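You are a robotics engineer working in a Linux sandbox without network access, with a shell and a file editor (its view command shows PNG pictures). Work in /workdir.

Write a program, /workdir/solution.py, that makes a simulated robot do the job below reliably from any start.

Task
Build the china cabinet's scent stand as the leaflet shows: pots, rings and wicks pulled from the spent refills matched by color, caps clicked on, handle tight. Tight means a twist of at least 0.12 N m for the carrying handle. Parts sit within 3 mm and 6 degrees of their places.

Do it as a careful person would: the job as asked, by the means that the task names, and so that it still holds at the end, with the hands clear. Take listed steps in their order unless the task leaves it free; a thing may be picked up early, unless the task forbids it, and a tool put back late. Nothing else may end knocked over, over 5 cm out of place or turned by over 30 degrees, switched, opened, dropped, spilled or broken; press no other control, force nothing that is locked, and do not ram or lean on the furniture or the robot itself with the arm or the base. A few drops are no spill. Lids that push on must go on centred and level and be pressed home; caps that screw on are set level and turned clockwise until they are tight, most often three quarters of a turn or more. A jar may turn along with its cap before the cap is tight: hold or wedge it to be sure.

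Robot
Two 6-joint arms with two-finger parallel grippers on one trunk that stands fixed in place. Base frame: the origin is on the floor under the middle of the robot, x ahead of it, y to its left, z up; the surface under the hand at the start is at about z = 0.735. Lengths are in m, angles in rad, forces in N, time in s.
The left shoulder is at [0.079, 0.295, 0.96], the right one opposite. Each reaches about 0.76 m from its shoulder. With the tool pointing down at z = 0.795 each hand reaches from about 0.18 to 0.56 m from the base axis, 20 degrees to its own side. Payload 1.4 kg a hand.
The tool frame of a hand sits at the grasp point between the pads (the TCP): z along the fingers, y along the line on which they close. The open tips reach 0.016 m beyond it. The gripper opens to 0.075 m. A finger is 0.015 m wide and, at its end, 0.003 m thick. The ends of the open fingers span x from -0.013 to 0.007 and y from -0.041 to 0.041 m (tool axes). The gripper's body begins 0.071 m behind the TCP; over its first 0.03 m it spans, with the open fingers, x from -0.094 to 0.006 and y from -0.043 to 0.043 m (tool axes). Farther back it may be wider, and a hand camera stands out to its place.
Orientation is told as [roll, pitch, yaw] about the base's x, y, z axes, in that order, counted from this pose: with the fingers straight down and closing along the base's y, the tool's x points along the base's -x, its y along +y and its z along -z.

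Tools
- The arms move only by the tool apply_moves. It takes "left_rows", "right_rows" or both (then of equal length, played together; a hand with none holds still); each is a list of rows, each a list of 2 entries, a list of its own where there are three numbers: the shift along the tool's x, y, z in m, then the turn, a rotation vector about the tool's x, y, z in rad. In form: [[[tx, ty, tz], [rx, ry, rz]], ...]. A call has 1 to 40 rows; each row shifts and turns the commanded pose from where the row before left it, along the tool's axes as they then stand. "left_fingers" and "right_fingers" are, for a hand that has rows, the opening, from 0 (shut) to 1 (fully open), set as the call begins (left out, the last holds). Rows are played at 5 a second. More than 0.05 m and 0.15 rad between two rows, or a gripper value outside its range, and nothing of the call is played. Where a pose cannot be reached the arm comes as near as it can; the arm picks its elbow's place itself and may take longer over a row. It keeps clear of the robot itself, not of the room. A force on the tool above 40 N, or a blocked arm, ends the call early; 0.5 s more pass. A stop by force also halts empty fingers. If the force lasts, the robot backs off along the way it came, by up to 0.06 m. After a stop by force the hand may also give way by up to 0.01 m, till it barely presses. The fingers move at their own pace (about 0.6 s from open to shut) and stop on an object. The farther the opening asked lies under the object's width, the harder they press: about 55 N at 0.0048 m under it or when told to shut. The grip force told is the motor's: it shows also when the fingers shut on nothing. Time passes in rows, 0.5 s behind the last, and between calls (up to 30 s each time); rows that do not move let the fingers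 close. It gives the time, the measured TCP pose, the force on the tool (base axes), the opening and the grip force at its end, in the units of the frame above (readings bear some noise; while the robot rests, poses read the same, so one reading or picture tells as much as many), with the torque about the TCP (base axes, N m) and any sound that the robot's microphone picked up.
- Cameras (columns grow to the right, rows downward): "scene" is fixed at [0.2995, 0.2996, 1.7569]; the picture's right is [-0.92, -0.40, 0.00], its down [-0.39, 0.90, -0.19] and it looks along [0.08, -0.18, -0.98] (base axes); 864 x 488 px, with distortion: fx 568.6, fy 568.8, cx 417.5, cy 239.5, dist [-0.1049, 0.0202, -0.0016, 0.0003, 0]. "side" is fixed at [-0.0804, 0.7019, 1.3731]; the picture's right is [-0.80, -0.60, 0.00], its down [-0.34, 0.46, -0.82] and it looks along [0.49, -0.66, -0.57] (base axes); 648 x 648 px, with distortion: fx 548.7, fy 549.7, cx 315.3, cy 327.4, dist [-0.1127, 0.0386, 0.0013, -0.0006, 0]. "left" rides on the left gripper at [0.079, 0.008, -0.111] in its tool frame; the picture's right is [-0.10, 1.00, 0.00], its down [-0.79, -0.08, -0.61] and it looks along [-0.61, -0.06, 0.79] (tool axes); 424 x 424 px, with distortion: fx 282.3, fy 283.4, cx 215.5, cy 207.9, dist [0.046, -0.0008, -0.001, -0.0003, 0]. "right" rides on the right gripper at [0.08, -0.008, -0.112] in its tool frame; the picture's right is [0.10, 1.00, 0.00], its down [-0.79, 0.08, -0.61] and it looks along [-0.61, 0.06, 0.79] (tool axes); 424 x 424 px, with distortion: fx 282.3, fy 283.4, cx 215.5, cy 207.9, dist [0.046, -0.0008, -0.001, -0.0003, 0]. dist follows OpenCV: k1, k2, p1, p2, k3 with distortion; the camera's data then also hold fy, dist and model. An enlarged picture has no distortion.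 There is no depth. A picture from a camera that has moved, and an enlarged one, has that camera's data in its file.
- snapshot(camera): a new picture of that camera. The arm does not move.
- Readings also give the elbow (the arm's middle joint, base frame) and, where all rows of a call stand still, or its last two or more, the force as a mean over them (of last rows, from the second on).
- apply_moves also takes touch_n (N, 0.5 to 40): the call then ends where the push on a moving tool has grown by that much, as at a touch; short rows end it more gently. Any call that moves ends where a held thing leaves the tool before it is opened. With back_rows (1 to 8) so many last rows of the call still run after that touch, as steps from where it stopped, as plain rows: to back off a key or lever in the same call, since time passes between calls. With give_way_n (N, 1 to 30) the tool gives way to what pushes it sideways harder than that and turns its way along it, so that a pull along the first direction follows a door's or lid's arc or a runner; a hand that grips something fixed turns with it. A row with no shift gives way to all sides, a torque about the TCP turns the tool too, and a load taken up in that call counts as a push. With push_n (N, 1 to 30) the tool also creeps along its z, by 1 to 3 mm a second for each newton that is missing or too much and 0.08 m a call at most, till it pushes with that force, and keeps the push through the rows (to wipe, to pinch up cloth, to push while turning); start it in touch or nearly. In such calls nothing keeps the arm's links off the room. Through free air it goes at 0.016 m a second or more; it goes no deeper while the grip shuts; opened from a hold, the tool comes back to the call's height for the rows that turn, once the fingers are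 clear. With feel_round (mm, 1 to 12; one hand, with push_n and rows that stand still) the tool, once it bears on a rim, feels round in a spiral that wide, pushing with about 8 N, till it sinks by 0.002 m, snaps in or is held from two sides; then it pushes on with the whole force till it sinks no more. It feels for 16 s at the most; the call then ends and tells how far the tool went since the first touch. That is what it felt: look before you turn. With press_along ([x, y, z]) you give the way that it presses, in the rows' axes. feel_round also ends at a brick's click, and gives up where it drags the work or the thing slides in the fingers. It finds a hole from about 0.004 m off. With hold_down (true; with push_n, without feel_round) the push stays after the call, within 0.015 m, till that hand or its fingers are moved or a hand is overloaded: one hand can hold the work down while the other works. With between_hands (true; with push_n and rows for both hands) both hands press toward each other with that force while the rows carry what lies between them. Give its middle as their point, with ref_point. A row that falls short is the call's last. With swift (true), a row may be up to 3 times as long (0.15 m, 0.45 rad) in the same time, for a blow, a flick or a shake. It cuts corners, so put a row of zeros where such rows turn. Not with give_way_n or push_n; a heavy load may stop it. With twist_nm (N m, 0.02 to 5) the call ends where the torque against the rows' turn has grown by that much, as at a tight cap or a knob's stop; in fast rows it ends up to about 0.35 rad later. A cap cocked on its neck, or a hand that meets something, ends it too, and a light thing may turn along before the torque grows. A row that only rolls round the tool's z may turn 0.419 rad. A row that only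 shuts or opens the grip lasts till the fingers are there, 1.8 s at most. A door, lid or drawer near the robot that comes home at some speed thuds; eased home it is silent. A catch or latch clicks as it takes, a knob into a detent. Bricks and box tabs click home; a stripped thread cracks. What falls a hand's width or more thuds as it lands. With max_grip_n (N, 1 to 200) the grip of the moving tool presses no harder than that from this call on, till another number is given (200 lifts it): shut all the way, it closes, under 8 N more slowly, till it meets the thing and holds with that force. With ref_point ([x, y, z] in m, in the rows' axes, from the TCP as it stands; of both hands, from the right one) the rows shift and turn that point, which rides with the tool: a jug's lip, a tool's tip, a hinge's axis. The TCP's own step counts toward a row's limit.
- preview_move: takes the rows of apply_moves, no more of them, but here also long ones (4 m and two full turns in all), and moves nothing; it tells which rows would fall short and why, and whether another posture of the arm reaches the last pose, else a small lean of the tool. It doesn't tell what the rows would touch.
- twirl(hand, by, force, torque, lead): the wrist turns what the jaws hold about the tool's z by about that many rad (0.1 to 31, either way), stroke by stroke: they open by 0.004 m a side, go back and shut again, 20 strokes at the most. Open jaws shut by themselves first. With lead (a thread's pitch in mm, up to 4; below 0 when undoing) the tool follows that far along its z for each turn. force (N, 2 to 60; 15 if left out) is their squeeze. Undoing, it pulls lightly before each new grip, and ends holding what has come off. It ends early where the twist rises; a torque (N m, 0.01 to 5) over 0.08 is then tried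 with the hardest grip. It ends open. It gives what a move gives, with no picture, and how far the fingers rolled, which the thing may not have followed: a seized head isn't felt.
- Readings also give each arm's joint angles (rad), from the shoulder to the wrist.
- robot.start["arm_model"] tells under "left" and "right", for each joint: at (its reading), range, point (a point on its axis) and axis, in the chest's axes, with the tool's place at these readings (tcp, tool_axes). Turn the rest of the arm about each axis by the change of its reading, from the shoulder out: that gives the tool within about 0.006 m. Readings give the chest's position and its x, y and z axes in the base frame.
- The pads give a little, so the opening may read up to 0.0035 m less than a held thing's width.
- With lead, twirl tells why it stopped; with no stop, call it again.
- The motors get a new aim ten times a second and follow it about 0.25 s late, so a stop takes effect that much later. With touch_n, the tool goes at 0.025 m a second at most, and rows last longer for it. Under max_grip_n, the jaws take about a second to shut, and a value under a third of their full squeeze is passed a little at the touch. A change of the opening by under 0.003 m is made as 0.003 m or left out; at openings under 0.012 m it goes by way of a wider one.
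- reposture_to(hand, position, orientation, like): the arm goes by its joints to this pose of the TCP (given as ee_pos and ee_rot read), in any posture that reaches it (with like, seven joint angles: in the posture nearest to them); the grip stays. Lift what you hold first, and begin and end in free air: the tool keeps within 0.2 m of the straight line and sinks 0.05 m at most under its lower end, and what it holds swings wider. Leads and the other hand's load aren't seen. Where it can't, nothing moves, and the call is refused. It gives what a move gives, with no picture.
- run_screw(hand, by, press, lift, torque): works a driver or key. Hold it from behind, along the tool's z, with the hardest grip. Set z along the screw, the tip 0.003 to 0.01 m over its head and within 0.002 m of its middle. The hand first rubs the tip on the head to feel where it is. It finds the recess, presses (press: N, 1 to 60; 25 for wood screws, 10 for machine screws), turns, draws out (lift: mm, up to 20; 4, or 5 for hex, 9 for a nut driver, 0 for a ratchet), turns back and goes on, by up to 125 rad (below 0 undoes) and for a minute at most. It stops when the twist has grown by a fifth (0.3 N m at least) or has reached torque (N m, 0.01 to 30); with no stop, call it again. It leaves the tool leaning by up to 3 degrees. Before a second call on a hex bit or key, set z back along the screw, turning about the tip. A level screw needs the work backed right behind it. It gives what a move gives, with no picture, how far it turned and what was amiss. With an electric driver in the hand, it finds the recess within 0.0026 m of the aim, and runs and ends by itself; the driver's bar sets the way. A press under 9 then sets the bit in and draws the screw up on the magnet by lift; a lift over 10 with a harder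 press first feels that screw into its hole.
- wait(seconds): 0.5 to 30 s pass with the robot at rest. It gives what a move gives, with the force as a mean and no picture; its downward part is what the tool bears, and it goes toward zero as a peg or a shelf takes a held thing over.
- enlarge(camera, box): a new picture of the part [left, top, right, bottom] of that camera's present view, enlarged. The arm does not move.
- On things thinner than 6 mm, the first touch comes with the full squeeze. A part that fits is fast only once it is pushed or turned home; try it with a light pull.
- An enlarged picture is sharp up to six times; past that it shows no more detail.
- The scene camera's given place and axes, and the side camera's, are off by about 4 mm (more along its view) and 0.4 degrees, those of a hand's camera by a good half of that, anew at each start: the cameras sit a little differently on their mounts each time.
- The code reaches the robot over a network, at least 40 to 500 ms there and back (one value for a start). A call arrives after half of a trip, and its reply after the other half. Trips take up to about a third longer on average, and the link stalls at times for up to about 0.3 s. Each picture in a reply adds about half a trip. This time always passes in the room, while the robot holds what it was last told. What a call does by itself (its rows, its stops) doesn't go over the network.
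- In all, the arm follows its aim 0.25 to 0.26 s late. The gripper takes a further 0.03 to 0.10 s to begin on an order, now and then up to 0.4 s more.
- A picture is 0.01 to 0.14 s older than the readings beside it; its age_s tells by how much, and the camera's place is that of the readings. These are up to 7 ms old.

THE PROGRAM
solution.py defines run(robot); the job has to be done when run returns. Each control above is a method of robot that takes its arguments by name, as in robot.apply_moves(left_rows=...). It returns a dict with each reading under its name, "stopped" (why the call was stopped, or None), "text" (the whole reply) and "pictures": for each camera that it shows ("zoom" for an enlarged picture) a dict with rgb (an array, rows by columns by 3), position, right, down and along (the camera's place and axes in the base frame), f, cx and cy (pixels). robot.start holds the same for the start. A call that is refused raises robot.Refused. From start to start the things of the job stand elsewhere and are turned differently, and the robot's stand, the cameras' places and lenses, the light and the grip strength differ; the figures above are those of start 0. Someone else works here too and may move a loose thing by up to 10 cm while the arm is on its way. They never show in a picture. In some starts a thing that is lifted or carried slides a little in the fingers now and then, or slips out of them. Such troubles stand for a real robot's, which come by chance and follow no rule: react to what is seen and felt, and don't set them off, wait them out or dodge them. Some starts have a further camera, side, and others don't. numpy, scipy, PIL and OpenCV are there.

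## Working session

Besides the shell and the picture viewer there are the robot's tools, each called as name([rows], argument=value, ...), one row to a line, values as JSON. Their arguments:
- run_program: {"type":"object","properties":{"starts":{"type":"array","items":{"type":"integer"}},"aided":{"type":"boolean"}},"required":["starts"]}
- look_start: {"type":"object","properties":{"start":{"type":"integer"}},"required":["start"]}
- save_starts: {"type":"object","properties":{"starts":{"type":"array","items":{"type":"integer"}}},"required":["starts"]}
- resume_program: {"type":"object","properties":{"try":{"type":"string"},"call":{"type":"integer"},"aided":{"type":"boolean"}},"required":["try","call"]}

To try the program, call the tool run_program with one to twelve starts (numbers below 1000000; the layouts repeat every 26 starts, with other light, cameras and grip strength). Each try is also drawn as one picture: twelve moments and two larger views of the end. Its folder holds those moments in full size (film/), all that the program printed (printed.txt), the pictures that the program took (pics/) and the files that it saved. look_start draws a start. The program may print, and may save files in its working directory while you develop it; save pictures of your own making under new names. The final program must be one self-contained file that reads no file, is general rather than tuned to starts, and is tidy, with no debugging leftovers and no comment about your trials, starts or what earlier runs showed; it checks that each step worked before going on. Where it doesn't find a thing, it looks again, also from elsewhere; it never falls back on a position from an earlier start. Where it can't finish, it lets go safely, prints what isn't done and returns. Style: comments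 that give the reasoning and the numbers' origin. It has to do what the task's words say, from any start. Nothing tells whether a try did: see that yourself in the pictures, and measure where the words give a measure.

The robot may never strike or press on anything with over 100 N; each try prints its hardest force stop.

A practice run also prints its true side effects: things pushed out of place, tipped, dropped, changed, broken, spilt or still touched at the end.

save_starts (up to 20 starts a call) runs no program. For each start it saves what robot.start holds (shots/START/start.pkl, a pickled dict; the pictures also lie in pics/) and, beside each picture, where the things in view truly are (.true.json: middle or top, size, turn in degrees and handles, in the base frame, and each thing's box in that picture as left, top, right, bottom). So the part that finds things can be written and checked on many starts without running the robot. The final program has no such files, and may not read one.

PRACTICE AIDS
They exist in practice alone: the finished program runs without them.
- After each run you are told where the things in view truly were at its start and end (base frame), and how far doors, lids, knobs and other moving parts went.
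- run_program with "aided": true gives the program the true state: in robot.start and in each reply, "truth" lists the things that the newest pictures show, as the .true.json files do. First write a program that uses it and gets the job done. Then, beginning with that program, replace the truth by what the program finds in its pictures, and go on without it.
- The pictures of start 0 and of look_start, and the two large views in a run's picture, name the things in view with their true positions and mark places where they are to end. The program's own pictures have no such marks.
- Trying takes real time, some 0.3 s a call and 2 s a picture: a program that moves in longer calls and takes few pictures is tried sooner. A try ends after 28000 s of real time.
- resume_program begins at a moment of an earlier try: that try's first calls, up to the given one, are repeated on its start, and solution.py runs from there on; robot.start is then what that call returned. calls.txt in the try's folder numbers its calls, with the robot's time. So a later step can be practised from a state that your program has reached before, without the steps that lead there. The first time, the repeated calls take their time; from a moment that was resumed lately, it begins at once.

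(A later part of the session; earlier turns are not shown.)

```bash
def plan_seat(space, solid, held, seat, hover, spins=SPINS):
    return plan_place(space, round_axis(seat, held.inv(), spins), (solid, held), GRIPS[solid][1], hover)


# -------------------------------------------------------------------- the job

# Heights of a part's foot: the wick's over the refill's and the pot's, the cap's on the pot's
# shoulder, and the handle's over the plate before it is turned.
WICK_IN_REFILL, WICK_IN_POT, CAP_ON_POT, HANDLE_ON_STUD = 0.005, 0.008, 0.0513, 0.007
# How far over its seat a part meets the ring, mouth, neck or stud, and from where it is lined up.
ENTRY = {POT: (RING_TOP, 0.03), WICK: (0.052, 0.065), CAP: (0.009, 0.045), HANDLE: (0.008, 0.03)}
SIDE_GRIP = Pose(UP * 0.018, hand_down(np.pi, np.pi / 2))  # the helping hand on a refill's body
BODY_WIDTH = 0.0414
ORDER = ("yellow", "purple", "red", "green")  # the far rings first, so that no hand reaches over a part
TIGHT = 0.12


class Job:
    def __init__(self, robot):
        self.arms = Arm(robot, "left"), Arm(robot, "right")
        self.arms[0].other, self.arms[1].other = self.arms[::-1]
        self.robot, self.room = robot, Room()
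        self.eyes = Eyes(robot, self.room, self.arms)

    # ---- getting about

    def travel(self, arm, target, opening=None):
        goal = arm.joints_for(target) if isinstance(target, Pose) else target
        if goal is None:
            raise Trouble(f"out of the {arm.name} arm's reach")
        if opening is not None and abs(opening - arm.width) > 0.004:
            arm.grip(opening)
        way = Space(self.room, arm).route(arm.q, goal, arm.width, arm.load)
        if way is None:
            raise Trouble(f"no clear way for the {arm.name} arm")
        arm.follow(way, 0.75 if arm.thing else 1)

    def park(self, arm):
        if np.abs(arm.q - arm.rest).max() > 0.15:
            self.travel(arm, arm.rest)

    def viewpoint(self, arm, target, yaw, lean, back, height):
        """Takes the open hand over a point, as near to it as the arm reaches."""
        out = np.arctan2(*(target - arm.base)[[1, 0]])
        R = turn(heading(out + np.pi / 2) * -lean) @ hand_down(out + yaw)
        places = [Pose(target - heading(out) * (back + more) + UP * height, R) for more in np.arange(0, 0.4, 0.02)]
        self.travel(arm, next((p for p in places if arm.joints_for(p, 0.03) is not None), places[0]), FULL_OPENING)

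    def calibrate(self, arm):
        """Six looks at the bare stand, with the wrist turned differently each time."""
        self.park(arm.other)
        stand, views, found = self.room.stand, [], 0
        for yaw, lean, back in ((0, 0.15, 0.06), (0.9, 0, 0.09), (1.5, 0.1, 0.1), (0, 0.55, 0.12), (-0.9, 0, 0.09),
                                (-1.5, 0.1, 0.1)):
            self.viewpoint(arm, stand.p, yaw, lean, back, 0.17)
            views.append(arm.look())
            if len(views) in (1, 3):
                arm.find_fingers(views)
            found += arm.locate(views[-1], stand_edges, stand, start=lambda v, p: ring_shift(v, stand, p)) is not None
        note('cal', arm, found, views)
        if found < 4:
            raise Trouble(f"the {arm.name} hand's camera does not find the stand")
        arm.grey = grey_of(views[0], self.room.mat(lattice(span(0.14, 0.01), span(0.2, 0.01), [0])))

    def survey(self):
        """Finds all loose things anew, with the arms out of the scene camera's view."""
        room = self.room
        for arm in self.arms:
            self.park(arm)
        room.loose, room.missing = [], room.missing + room.loose
        for _ in range(2):
            if room.missing:
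                self.eyes.find_parts(self.eyes.overview())
        note('survey', self)

    def seek(self, solid, colour=None):
        """The loose things of a kind; if the scene camera shows none, the hands go looking."""
        def found():
            return [t for t in self.room.loose if t.solid is solid and colour in (None, t.colour)]

        for arm, y in product(self.arms, (0.05, 0.3)):
            if not found() and not arm.thing:
                self.park(arm.other)
                self.viewpoint(arm, self.room.mat([0, arm.side * y, 0]), 0, -0.3, 0.05, 0.25)
                self.eyes.find_parts(from_above(arm.look()))
        if not found():
            raise Trouble(f"the {Thing(solid, None, colour)} is nowhere to be seen")
        return found()

    # ---- taking and setting down

    def plan_transfer(self, thing, grips, place):
        """The arm and grip that suit both ends best; place(arm, held) prices the far end."""
        options = []
        for arm in self.arms:
            space = Space(self.room, arm, [thing], other=False)
            for cost, grip in grips:
                more, tool = plan_pick(space, round_axis(thing.pose, grip), opening_for(thing.solid))
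                options.append((cost + more, (arm, grip, tool)))
        return cheapest(options, lambda item: (place(item[0], item[1].inv())[0], (item[0], item[2])))

    def plan_fetch(self, thing, seat, best, without=(), most=np.pi):
        """How to take a thing for its seat. Leans near `best` are preferred."""
        spaces = {arm: Space(self.room, arm, [thing, *without], other=False) for arm in self.arms}
        inset = 0 if thing.upright else 0.012 - 0.3 * GRIPS[thing.solid][1] / 2
        grips = [(1.5 * (lean - best) ** 2, grip_pose(thing.solid, lean, inset)) for lean in LEANS if abs(lean) <= most]
        hover = ENTRY[WICK if thing.solid is REFILL else thing.solid][1]
        return self.plan_transfer(thing, grips, lambda arm, held: plan_seat(spaces[arm], thing.solid, held, seat, hover))

    def pick(self, arm, thing, tool, errand, any_way=False):
        """Takes a thing from the table. With any_way, the jaws may meet a cap at any angle."""
        self.park(arm.other)
        self.travel(arm, tool.back(STAND_OFF), 0.064 if any_way else opening_for(thing.solid))
        expected = Thing(thing.solid, thing.pose)
        self.eyes.inspect(arm, thing)
        askew = angle_between(expected.pose.z, thing.pose.z)
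        if not any_way and askew > 25 * DEG:
            raise Trouble(f"the {thing} lies the other way round")
        follow = EYE if any_way or thing.upright else swing(flat(expected.pose.z), flat(thing.pose.z))
        tool = tool.moved(np.r_[thing.middle - expected.middle, turn_of(follow)], expected.middle)
        if thing.upright:  # its spin is what a refill has to come back with
            thing.pose = Pose(thing.pose.p, swing(expected.pose.z, thing.pose.z) @ expected.pose.R)
        self.close_in(arm, tool)
        self.clasp(arm, thing, errand, (0.027, 0.05) if any_way else None)
        self.room.loose.remove(thing)
        arm.shift(UP * LIFT, 0.012)

    @staticmethod
    def close_in(arm, tool):
        arm.go(tool.back(0.025))
        arm.go(tool, 0.01)
        arm.settle(tool, 1.0 * MM, tries=3)

    def clasp(self, arm, thing, errand, widths=None):
        low, high = widths or GRIPS[thing.solid][1] + np.array([-0.005, 0.003])
        held = arm.pose.inv() @ thing.pose
        arm.grip(0)
        note('clasp', self, arm, thing, held)
        if not low < arm.width < high:
            raise Trouble(f"the fingers shut to {arm.width / MM:.1f} mm on the {thing}")
        if high - low < 0.01:  # the pads have brought its axis midway between them
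            at = held.inv().p[2] * UP
            R = swing(held.z, held.z * [1, 0, 1]) @ held.R
            held = Pose(held(at) * [1, 0, 1] - R @ at, R)
        arm.thing, arm.held, arm.errand = thing, held, errand

    @staticmethod
    def let_go(arm, more=0.013):
        arm.thing = None
        arm.grip(arm.width + more)
        arm.shift(-STAND_OFF * arm.pose.z, 0.015)

    def set_down(self, arm, pose, spins=SPINS):
        """Sets the held thing down at a pose, turned about the upright by one of the spins."""
        thing = arm.thing
        tools = [(0, pose.moved(np.r_[ZERO, UP * spin], Thing(thing.solid, pose).middle) @ arm.held.inv()) for spin in spins]
        _, tool = plan_place(Space(self.room, arm), tools, arm.load, arm.width, 0.03)
        if tool is None:
            raise Trouble(f"no room to set the {thing} down")
        pose = tool @ arm.held
        self.travel(arm, tool + UP * 0.03)
        if pose.z[2] > 0.9:
            self.eyes.in_hand(arm)
        tool = pose @ arm.held.inv()
        if arm.joints_for(tool) is None:
            raise Trouble(f"the {thing} has turned in the fingers")
        arm.go(tool + UP * 0.008, 0.01)
        arm.go(tool + UP * -0.004, 0.004)
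        thing.pose = pose + flat(arm.pose(arm.held.p) - pose.p)
        self.room.loose.append(thing)
        self.let_go(arm)
        note('down', self, arm, thing)

    def free_spots(self, thing, arm):
        """Places on the mat well clear of everything, the handiest for an arm first."""
        others = np.vstack([t.pose(t.solid.skin[::4]) for t in self.room.things if t is not thing])[:, :2]
        spots = self.room.mat(lattice(span(0.12, 0.03), span(0.36, 0.03), [0]))
        spots = spots[self.room.ground(spots, 0.035) == MAT_Z]
        clear = cdist(spots[:, :2], others).min(1)
        costs = 12 * np.maximum(0.09 - clear, 0) + 4 * np.abs(norm((spots - arm.base)[:, :2]) - 0.4)
        return [(costs[i], spots[i]) for i in np.argsort(costs) if clear[i] > 0.045][:30]

    def plan_standing(self, arm, thing, held):
        """Where a held thing can be stood on the mat."""
        space = Space(self.room, arm, [thing], other=False)
        for cost, spot in self.free_spots(thing, arm):
            more, _ = plan_seat(space, thing.solid, held, Pose(spot), 0.03)
            if more < 3:
                return cost + more, Pose(spot)
        return NOTHING

    def stand_aside(self, arm):
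        _, pose = self.plan_standing(arm, arm.thing, arm.held)
        if pose is None:
            raise Trouble(f"no room to stand the {arm.thing}")
        self.set_down(arm, pose)

    def plan_raising(self, thing):
        """To stand a lying thing up, the hand takes it leaning one way and sets it down leaning the other."""
        grips = [(0, grip_pose(thing.solid, lean * DEG, 0.007)) for lean in ((20, 33, 45) if thing.upright else (46, 52, -40))]
        return self.plan_transfer(thing, grips, lambda arm, held: self.plan_standing(arm, thing, held))

    def plan_laying(self, arm, thing, tool):
        """Where and which way round to lay a thing, taken with this tool pose, so that it can be raised."""
        held, space = tool.inv() @ thing.pose, Space(self.room, arm, [thing], other=False)
        spaces = [Space(self.room, a, [thing], other=False) for a in self.arms]
        grips = [grip_pose(thing.solid, lean * DEG, 0.007) for lean in (46, 52, -40)]
        for cost, spot in self.free_spots(thing, arm):
            shift = np.r_[(spot - thing.middle)[:2], MAT_Z + thing.solid.radius - thing.middle[2]]
            best = NOTHING
            for spin in SPINS:
                there = tool.moved(np.r_[shift, UP * spin], thing.middle)
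                more = plan_place(space, [(0, there)], (thing.solid, held), 0.045, 0.03)[0]
                if more < best[0]:
                    pose = there @ held
                    level = pose.spun(np.arctan2(pose.R[2, 1], pose.R[2, 0]))
                    options = [(0, level.spun(side) @ grip) for grip in grips for side in (0, np.pi)]
                    more += min(plan_pick(s, options, opening_for(thing.solid))[0] for s in spaces)
                    best = min(best, (more, pose), key=lambda option: option[0])
            if best[0] < 6:
                return cost + best[0], best[1]
        return NOTHING

    def plan_bringing(self, thing):
        """A lying cap is nearly a ball, so the jaws hold it at any angle to its axis. That
        lets the arm take it from its own side, at full stretch."""
        options = []
        for arm in self.arms:
            out, space = np.arctan2(*(thing.middle - arm.base)[[1, 0]]), Space(self.room, arm, [thing], other=False)
            for yaw in out + span(96 * DEG, 12 * DEG):
                # Square to the axis the hold is surest.
                cost = 1.5 * min(abs(heading(yaw + np.pi / 2) @ thing.pose.z), 0.6)
                tools = [(cost + 60 * inset, Pose(thing.middle, hand_down(yaw, lean * DEG)).back(inset))
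                         for lean in (10, 24, 32, 38, 43, 47, 50) for inset in (0.005, 0.009)]
                cost, tool = plan_pick(space, tools, 0.064)
                options.append((cost, (arm, tool)))
        for cost, (arm, tool) in sorted(options, key=lambda option: option[0])[:6]:
            pose = tool and self.plan_laying(arm, thing, tool)[1]
            if pose:
                return arm, tool, pose
        return None

    def make_handy(self, thing):
        """One move toward a thing standing where a hand can take it well."""
        _, plan = self.plan_raising(thing)
        if plan:
            return self.pick(plan[0], thing, plan[1], self.stand_aside)
        plan = thing.solid is CAP and self.plan_bringing(thing)
        if not plan:
            raise Trouble(f"the {thing} is out of reach")
        arm, tool, pose = plan

        def lay(arm):
            tool = arm.pose
            yaws = [np.arctan2(*p.z[[1, 0]]) for p in (tool @ arm.held, pose)]
            R = turn(UP * (yaws[1] - yaws[0])) @ (lifted @ arm.held).R
            middle = Thing(CAP, pose).middle
            self.set_down(arm, Pose(middle - R[:, 2] * CAP.height / 2, R), span(24 * DEG, 8 * DEG))

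        self.pick(arm, thing, tool, lay, any_way=True)
        lifted = arm.pose

    def fetch(self, things, seat, errand, best, without=(), most=np.pi):
        """Takes the handiest of these things for a seat, or else makes one of them handier."""
        plans = [(*self.plan_fetch(t, seat, best, without, most), t) for t in things if t.upright or t.solid is WICK]
        _, plan, thing = min(plans, key=lambda plan: plan[0], default=(*NOTHING, None))
        if plan:
            self.pick(plan[0], thing, plan[1], errand)
        else:
            self.make_handy(min(things, key=lambda t: min(norm(t.middle - arm.base) for arm in self.arms)))

    # ---- putting a part on the stand

    def insert(self, arm, seat, without=(), spins=SPINS):
        """Lowers the held part on to its seat. Where it stops on the rim instead, it is lifted and
        tried a little nearer or farther, the direction that one camera judges worst."""
        entry, hover = ENTRY[arm.thing.solid]
        self.park(arm.other) if not arm.other.thing else None
        _, tool = plan_seat(Space(self.room, arm, without), arm.thing.solid, arm.held, seat, hover, spins)
        if tool is None:
            raise Trouble(f"no room for the hand at the {arm.thing}'s seat")
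        seat = tool @ arm.held
        self.travel(arm, tool + UP * hover)
        self.eyes.sight_stand(arm)
        for offset in np.array([0, 0, 2, -2, 4, -4]) * MM:
            self.eyes.in_hand(arm)
            aim = seat + offset * unit(flat(tool.R[:, 0]))
            above = (aim + UP * (entry + 0.005)) @ arm.held.inv()
            arm.go(above, 0.01)
            self.eyes.sight_stand(arm)
            arm.settle(above, point=arm.held.p)
            note('above', self, arm, aim)
            height = self.lower(arm, aim, entry - np.array([0, 4, 8, 13]) * MM)
            note('lowered', self, arm, aim, height)
            if height < entry - 4 * MM:
                return aim
            arm.shift(UP * 0.02, 0.01)
        raise Trouble(f"the {arm.thing} does not go in")

    @staticmethod
    def lower(arm, seat, heights):
        """Lowers the held part's foot step by step down the seat's axis; tells how high it stays."""
        level = arm.pose(arm.held.p)[2] - seat.p[2]
        for height in heights:
            arm.shift(0.5 * flat(seat.p - arm.pose(arm.held.p)) + UP * (height - level), 0.006)
            level = height
        return arm.pose(arm.held.p)[2] - seat.p[2]

    def leave(self, arm, seat):
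        """Lets go of a part on its seat and checks from outside that it sits there."""
        thing = arm.thing
        thing.pose = seat
        self.room.loose.append(thing)
        self.let_go(arm)
        self.eyes.sight_stand(arm)
        self.eyes.inspect(arm, thing, 3 * DEG)
        note('left', self, arm, thing, seat)
        if abs(thing.middle[2] - Thing(thing.solid, seat).middle[2]) > 0.005:
            raise Trouble(f"the {thing} does not sit home")
        thing.pose = seat
        self.room.loose.remove(thing)
        self.room.built.append(thing)

    def seat_pot(self, arm):
        seat = self.room.ring(arm.thing.colour)
        self.insert(arm, seat)
        self.leave(arm, seat)

    def insert_wick(self, arm):
        pot = self.room.placed(POT, arm.thing.colour)
        seat = pot.pose + UP * WICK_IN_POT
        self.lower(arm, self.insert(arm, seat, [pot]), np.array([28, 16, 6]) * MM)
        self.leave(arm, seat)

    def cap_pot(self, arm):
        colour = next(c for c in ORDER if not self.room.placed(CAP, c))
        under = [self.room.placed(solid, colour) for solid in (POT, WICK)]
        seat = under[0].pose + UP * CAP_ON_POT
        self.insert(arm, seat, under)
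        if not self.press(arm):
            arm.shift(UP * 0.05, 0.01)
            raise Trouble("the cap does not click")
        arm.thing.colour = colour
        self.leave(arm, seat)

    def press(self, arm):
        """Presses the held cap down, harder each time, until it is heard to snap on."""
        rest, text = arm.aim, ""
        for force in np.arange(8, 37, 4.0):
            text = arm.play(arm.line(arm.straining(rest, -UP * force, arm.held.p), 0.006))
            note('press', self, arm, force, text)
            if "snap" in text or "click" in text:
                break
        arm.play(arm.line(rest, 0.01))
        return "snap" in text or "click" in text

    # ---- the wicks: one hand lifts the refill by its wick, the other holds the bottle against the pull

    def plan_meeting(self, arm, held):
        """Where the helper holds the bottle's body, level from the far side, while the other
        hand has it from above. Leaning the bottle a little spares both wrists."""
        spaces, options = {a: Space(self.room, a, other=False) for a in self.arms}, []
        facing = held.inv().R[:, 1]
        for x, y, z, yaw, tilt in product((0.3, 0.35, 0.4), (-0.08, 0, 0.08), (0.88, 0.91, 0.94), (75, 90, 105), (0, 15, 30)):
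            bottle = Pose([x, y, z], turn(UP * -arm.side * yaw * DEG) @ turn([0, -tilt * DEG, 0]))
            mine = bottle.spun(np.pi / 2 - np.arctan2(facing[1], facing[0])) @ held.inv()
            theirs = bottle @ SIDE_GRIP
            stations = [(arm, mine, 0.04, (REFILL, held)), (arm, mine + 0.085 * bottle.z, 0.04, None),
                        (arm.other, theirs, 0.065, None), (arm.other, theirs.back(STAND_OFF), 0.065, None)]
            postures = [a.joints_for(tool, 0.05) for a, tool, _, _ in stations]
            if all(q is not None for q in postures):
                options.append((sum(map(awkwardness, postures)) / 2 + (tilt * DEG) ** 2, (postures, stations)))

        def surcharge(item):
            gap = min(spaces[s[0]].gap(q, *s[1:]) for q, s in zip(*item))
            return narrowness(gap - 0.015), (item[1][0][1], item[1][2][1])

        _, meeting = cheapest(options, surcharge)
        if meeting is None:
            raise Trouble("the hands have no room to meet")
        return meeting

    def pull_wick(self, arm):
        refill, helper = arm.thing, arm.other
        self.eyes.in_hand(arm)
        mine, theirs = self.plan_meeting(arm, arm.held)
        side_grip = (mine @ arm.held).inv() @ theirs
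        self.travel(arm, mine)
        self.eyes.in_hand(arm)
        refill.pose = expected = arm.pose @ arm.held
        self.travel(helper, (expected @ side_grip).back(STAND_OFF), 0.068)
        self.eyes.inspect(helper, refill, 2 * DEG)
        shift = refill.pose(side_grip.p) - expected(side_grip.p)
        refill.pose = expected + shift
        self.close_in(helper, refill.pose @ side_grip)
        meeting, neck_grip = helper.q, arm.held.inv()
        self.clasp(helper, refill, lambda helper: self.take_back(helper, meeting, neck_grip), BODY_WIDTH + np.array([-0.005, 0.003]))
        text = arm.shift(0.085 * refill.pose.z, 0.006)
        note('pull', self, arm, text)
        if arm.width < GRIPS[WICK][1] - 0.005:
            raise Trouble("the wick slipped from the fingers")
        refill.solid = BOTTLE
        arm.thing, arm.held, arm.errand = Thing(WICK, refill.pose, refill.colour), arm.held @ Pose(UP * WICK_IN_REFILL), self.insert_wick
        self.travel(helper, meeting + [0.8 * helper.side, -0.2, 0, 0, 0, 0])

    def take_back(self, helper, meeting, grip):
        """The helper's level hold can't set the bottle down, so the other hand takes it by its top."""
        bottle, arm = helper.thing, helper.other
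        grip = Pose(UP * GRIPS[bottle.solid][0], grip.R)
        there = helper.true_at(meeting) @ helper.held @ grip
        self.travel(arm, there.back(STAND_OFF) + UP * 0.02, opening_for(bottle.solid))
        self.travel(helper, meeting)
        self.eyes.in_hand(helper)
        bottle.pose = expected = helper.pose @ helper.held
        arm.go((expected @ grip).back(STAND_OFF))
        self.eyes.inspect(arm, bottle, 4 * DEG)
        bottle.pose = Pose(bottle.pose.p, swing(expected.z, bottle.pose.z) @ expected.R)
        self.close_in(arm, bottle.pose @ grip)
        self.clasp(arm, bottle, self.put_back if bottle.solid is BOTTLE else self.pull_wick)
        self.let_go(helper, 0.025)

    def put_back(self, arm):
        self.set_down(arm, arm.thing.home, np.array([0, -8, 8]) * DEG)

    # ---- the handle

    def plan_stroke(self, arm, held, seat):
        """The longest clockwise turn that the arm can give the handle, as spins from first to last."""
        space, spins = Space(self.room, arm, [arm.thing], other=False), np.arange(360, -360, -6) * DEG
        tools = [seat.spun(spin) @ held.inv() for spin in spins[:60]]
        postures = [arm.joints_for(tool, 0.08) for tool in tools]
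        free = [q is not None and space.gap(q, tool, 0.046) > 0.004 for q, tool in zip(postures, tools)] * 2
        runs = [(next((n for n in range(36) if not free[i + n]), 36), i) for i in range(60)]
        length, first = max(runs)
        return spins[first:first + length]

    def screw_handle(self, arm):
        handle, seat = arm.thing, self.room.stand + UP * HANDLE_ON_STUD
        spins = self.plan_stroke(arm, arm.held, seat)
        if len(spins) < 8:
            raise Trouble("no room to turn the handle")
        self.insert(arm, seat, spins=spins[:4])
        held, turned, stops = Pose(arm.held.p, arm.held.R), 0.0, 0

        def spin_now():
            R = seat.R.T @ (arm.pose @ held).R
            return spins.mean() + (np.arctan2(R[1, 0], R[0, 0]) - spins.mean() + np.pi) % (2 * np.pi) - np.pi

        def aims(first, last, rise):
            tools = [(seat.spun(s) + UP * rise) @ held.inv() for s in np.linspace(first, last, int(abs(first - last) / 0.125) + 2)[1:]]
            return [forward(arm.base, arm.joints_for(tool))[0] for tool in tools]

        for _ in range(30):
            sunk, first = min(turned / (2 * np.pi), 4) * MM, spin_now()
            try:
                # Aiming 4 mm low keeps the thread engaged with a few newtons.
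                arm.play(aims(first, spins[-1], -sunk - 0.004), twist_nm=TIGHT * (1.6 + 0.4 * stops))
                stops = 0
            except Trouble as stop:
                if "torque" not in str(stop):
                    raise
                stops += 1
            turned += first - spin_now()
            note('stroke', self, arm, turned, stops)
            if stops == 2:
                return self.leave(arm, seat + UP * -0.004)
            arm.grip(0.046)
            arm.play(aims(spin_now(), spins[0], -sunk))
            self.eyes.sight_stand(arm)
            arm.settle((seat.spun(spins[0]) + UP * -sunk) @ held.inv(), 1.0 * MM, held.inv().p[2] * ZERO, tries=2)
            arm.grip(0)
        raise Trouble("the handle does not come tight")

    # ---- the order of work

    def prepare(self):
        if self.room.leaflet is None:
            for arm in self.arms:  # the hands start well above everything and go up and out from there
                arm.follow(np.linspace(arm.q, arm.rest, 30))
            top = self.eyes.overview()
            self.eyes.find_fixtures(top)
            self.eyes.find_parts(top)
        for arm in self.arms:
            if arm.grey is None:
                self.calibrate(arm)

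    def undone(self):
        """The leaflet's steps that are still open, in their order."""
        steps = [(solid, colour) for solid in (POT, WICK, CAP) for colour in ORDER] + [(HANDLE, None)]
        return [step for step in steps if not self.room.placed(*step)]

    def advance(self):
        """Does the next piece of work; False when there is none."""
        room = self.room
        busy = sorted((arm for arm in self.arms if arm.thing), key=lambda arm: arm.thing.solid is not WICK)
        if busy:
            busy[0].errand(busy[0])
            return True
        self.prepare()
        self.survey()
        for thing in room.loose:
            if thing.solid is REFILL and thing.home is None and thing.upright:
                thing.home = thing.pose
        if not self.undone():
            return False
        solid, colour = self.undone()[0]
        pot, wick = room.placed(POT, colour), room.placed(WICK, colour)
        if solid is POT:
            self.fetch(self.seek(POT, colour), room.ring(colour), self.seat_pot, 0.3)
        elif solid is WICK and any(t.solid is WICK and t.colour == colour for t in room.loose + room.missing):
            self.fetch(self.seek(WICK, colour), pot.pose + UP * WICK_IN_POT, self.insert_wick, 0.4, [pot])
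        elif solid is WICK:
            self.fetch(self.seek(REFILL, colour), pot.pose, self.pull_wick, 0.4, [pot])
        elif solid is CAP:
            # At 10 degrees the push passes through the wrist's soft joint instead of bending it.
            self.fetch(self.seek(CAP), pot.pose + UP * CAP_ON_POT, self.cap_pot, 10 * DEG, [pot, wick], 28 * DEG)
        else:
            self.fetch(self.seek(HANDLE), room.stand + UP * HANDLE_ON_STUD, self.screw_handle, 0.2)
        return True

    def recover(self, trouble):
        """Gets the hands clear after a setback. What is still held stays held."""
        for arm in self.arms:
            thing = arm.thing
            slipped = "left the tool" in arm.reply["text"] and arm.name in str(trouble)
            if thing and (slipped or arm.width < 0.002):
                arm.thing = None
                if arm.other.thing is not thing:
                    thing.pose = arm.pose @ arm.held
                    thing.pose = thing.pose + UP * (MAT_Z - thing.pose(thing.solid.skin)[:, 2].min())
                    self.room.loose.append(thing)
        for arm in self.arms:
            if arm.thing and arm.thing is arm.other.thing and abs(arm.width - BODY_WIDTH) < 0.006:
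                arm.thing = None
            if not arm.thing and np.abs(arm.q - arm.rest).max() > 0.15:
                arm.grip(max(arm.width + 0.015, 0.06))
                for step in (-0.04 * arm.pose.z, 0.06 * UP):
                    if arm.joints_for(arm.pose + step, 0.02) is not None:
                        arm.shift(step)


def run(robot):
    job, setbacks, steps_open = Job(robot), 0, None
    while setbacks < 8:
        try:
            if not job.advance():
                print("The scent stand is built.")
                return
        except Trouble as trouble:
            print(f"Setback: {trouble}.")
            setbacks += 1
            try:
                job.recover(trouble)
            except Trouble as trouble:
                print(f"Setback: {trouble}.")
        if len(job.undone()) != steps_open:
            setbacks, steps_open = 0, len(job.undone())
    print("Not done:", ", ".join(str(Thing(solid, None, colour)) for solid, colour in job.undone()))
E
python3 - <<'E'
import re
d=open('/workdir/src/d_arm.py').read()
d=d.replace("""        self.errors, self.covariance = ERROR_MEAN""","""        # Out to its own side: clear of the other arm and of the scene camera's view.
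        self.rest = np.array([1.0 * self.side, -0.25, 2.1, 1.2, 0, 0])
        self.errors, self.covariance = ERROR_MEAN""")
open('/workdir/src/d_arm.py','w').write(d)
b=open('/workdir/src/b_models.py').read()
b=b.replace("def __init__(self, profile, circles=(), zones=()):\n","def __init__(self, name, profile, circles=(), zones=()):\n        self.name = name\n")
for k,n in dict(POT='pot',BOTTLE='empty refill',REFILL='refill',WICK='wick',STUD='stud',CAP='cap',HANDLE='handle').items(): b=b.replace(f"{k} = Solid(",f'{k} = Solid("{n}", ')
open('/workdir/src/b_models.py','w').write(b)
c=open('/workdir/src/c_room.py').read()
c=c.replace('''    @property
    def middle(self):''','''    def __str__(self):
        return f"{self.colour or ''} {self.solid.name}".strip()

    @property
    def middle(self):''')
open('/workdir/src/c_room.py','w').write(c)
E
cat > dev/mock.py <<'E'
"""Offline job for checking plans: the surveyed layout, perfect tracking, no physics."""
import sys,glob,pickle,time
sys.path.insert(0,'/workdir/dev')
exec(''.join(open(f).read() for f in sorted(glob.glob('/workdir/src/[a-f]_*.py'))))
np.set_printoptions(precision=3,suppress=True,linewidth=200)
SOLIDS=dict(POT=POT,BOTTLE=BOTTLE,REFILL=REFILL,WICK=WICK,CAP=CAP,HANDLE=HANDLE,STUD=STUD)
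FIX=pickle.load(open('/workdir/dev/fix.pkl','rb'));PARTS=pickle.load(open('/workdir/dev/parts.pkl','rb'))
EV=[]
def lean_of(arm): return round(np.arccos(-arm.pose.z[2])/DEG)
def note(tag,*a):
    if tag=='clasp': EV.append(f"{a[1].name[0]}:{a[2].solid.name[:3]}{lean_of(a[1])}")
    if tag=='down': EV.append('v' if a[2].upright else '_')
    if tag=='press': arm=a[1];EV.append(f"P{lean_of(arm)}/{0.1/norm(arm.straining(arm.aim,-UP,arm.held.p).p-arm.aim.p):.0f}N")
    if tag=='stroke' and not a[3] and a[2]<4: EV.append(f"s{a[2]/DEG:.0f}")
class Mock:
    class Refused(Exception): pass
    def __init__(s,n): s.start=pickle.load(open(f'/workdir/shots/{n}/start.pkl','rb'));s.r={k:v for k,v in s.start.items() if k!='pictures'};s.t=0;s.calls=0;s.turned=0;s.want=0
    def apply_moves(s,**k):
        s.r.update(stopped=None,text='heard: snap');s.calls+=1
        for arm in s.job.arms:
            n=arm.name;sign=-arm.side
            if n+'_fingers' in k: s.r[n+'_width']=k[n+'_fingers']*.075 or s.want
            if n+'_rows' not in k: continue
            P=arm.aim;s.t+=.7+.2*len(k[n+'_rows'])
            for p,r in k[n+'_rows']:
                assert norm(p)<=.05 and norm(r)<=.15,(p,r)
                N=P@Pose(p,turn(r));q=inverse(arm.base,N)
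                if q is None or (q<Q_LOW-.1).any() or (q>Q_HIGH+.09).any(): s.r['text']='out of reach';break
                P=N
                if 'twist_nm' in k:
                    s.turned+=norm(r)
                    if s.turned>8*np.pi: s.r['stopped']='torque';break
            q=inverse(arm.base,P);s.r[n+'_ee_pos']=P.p;s.r[n+'_ee_rot']=Rotation.from_matrix(P.R@FINGERS_DOWN).as_euler('xyz')
            s.r[n+'_joint angles']=[sign*q[0],q[1],0,q[2],q[3],sign*q[4]+np.pi/2,sign*q[5]]
        return dict(s.r)
class Blind(Eyes):
    def sight_stand(s,arm): pass
    def inspect(s,*a): pass
    def in_hand(s,arm): return True
class MJob(Job):
    def prepare(s): pass
    def survey(s):
        for a in s.arms: s.park(a)
    def clasp(s,arm,thing,errand,widths=None):
        s.robot.want=np.mean(widths) if widths is not None else GRIPS[thing.solid][1];Job.clasp(s,arm,thing,errand,widths)
def job_for(s):
    m=Mock(s);job=m.job=MJob(m);r=job.room;r.stand,r.mat,r.leaflet=[Pose(*p) for p in FIX[s][1]];r.missing=[];job.eyes.__class__=Blind
    for a in job.arms: a.errors[:]=0;a.follow(np.linspace(a.q,a.rest,30))
    r.loose=[Thing(SOLIDS[k],Pose(p,R),c) for k,c,p,R in PARTS[s]];return job
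def build(job,wicks=True):
    r=job.room
    for c in HUES:
        pot=[t for t in r.loose if t.solid is POT and t.colour==c][0];r.loose.remove(pot);pot.pose=r.ring(c);r.built.append(pot)
        if wicks: r.built.append(Thing(WICK,r.ring(c)+UP*0.008,c));[t for t in r.loose if t.solid is REFILL and t.colour==c][0].solid=BOTTLE
if __name__=='__main__':
    for s in map(int,sys.argv[2:]):
        job=job_for(s);EV.clear();t0=time.time()
        if sys.argv[1]=='caps': build(job)
        try:
            for i in range(90):
                if not job.advance(): break
            else: EV.append('LOOP')
        except Trouble as e: EV.append('TROUBLE '+str(e))
        print(s,f'sim {job.robot.t:.0f} calls {job.robot.calls} cpu {time.time()-t0:.0f}',' '.join(EV),flush=True)
E
sed -i 's/^def note(tag,solid,score,pose)/def note(tag,solid,score,pose)/' dev/q12.py; python3 dev/q12.py | sed "s/np.True_/U/g; s/missing \[\] //; s/[',]//g" | awk '{print $1,$2,$3,$4}' | tr '\n' ';'; python3 dev/mock.py all 5
```

```text
0 5.2 [] 3.3;1 4.3 [] 3.6;2 5.8 [] 2.1;3 4.4 [] 4.1;4 5.0 [] 5.4;5 5.3 [] 5.0;6 4.7 [] 2.5;7 5.0 [] 4.4;8 5.5 [] 1.4;9 5.4 [] 2.6;10 5.6 [] 3.6;11 6.0 [] 3.1;12 3.1 [(cap 9;13 4.7 [] 3.2;14 5.3 [] 2.1;15 6.5 [] 3.7;16 5.4 [] 3.3;17 4.0 [] 2.0;18 5.2 [] 3.8;19 5.7 [] 3.5;20 4.0 [] 3.2;21 6.3 [] 3.6;22 4.9 [] 1.9;23 5.5 [] 2.5;24 5.2 [] 3.6;25 6.0 [] 2.6;Traceback (most recent call last):
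  File "/workdir/dev/mock.py", line 61, in <module>
    if not job.advance(): break
           ~~~~~~~~~~~^^
  File "<string>", line 1794, in advance
  File "<string>", line 1694, in pull_wick
  File "/workdir/dev/mock.py", line 45, in clasp
    s.robot.want=np.mean(widths) if widths is not None else GRIPS[thing.solid][1];Job.clasp(s,arm,thing,errand,widths)
                                                                                  ~~~~~~~~~^^^^^^^^^^^^^^^^^^^^^^^^^^^
  File "<string>", line 1432, in clasp
ValueError: The truth value of an array with more than one element is ambiguous. Use a.any() or a.all()
```

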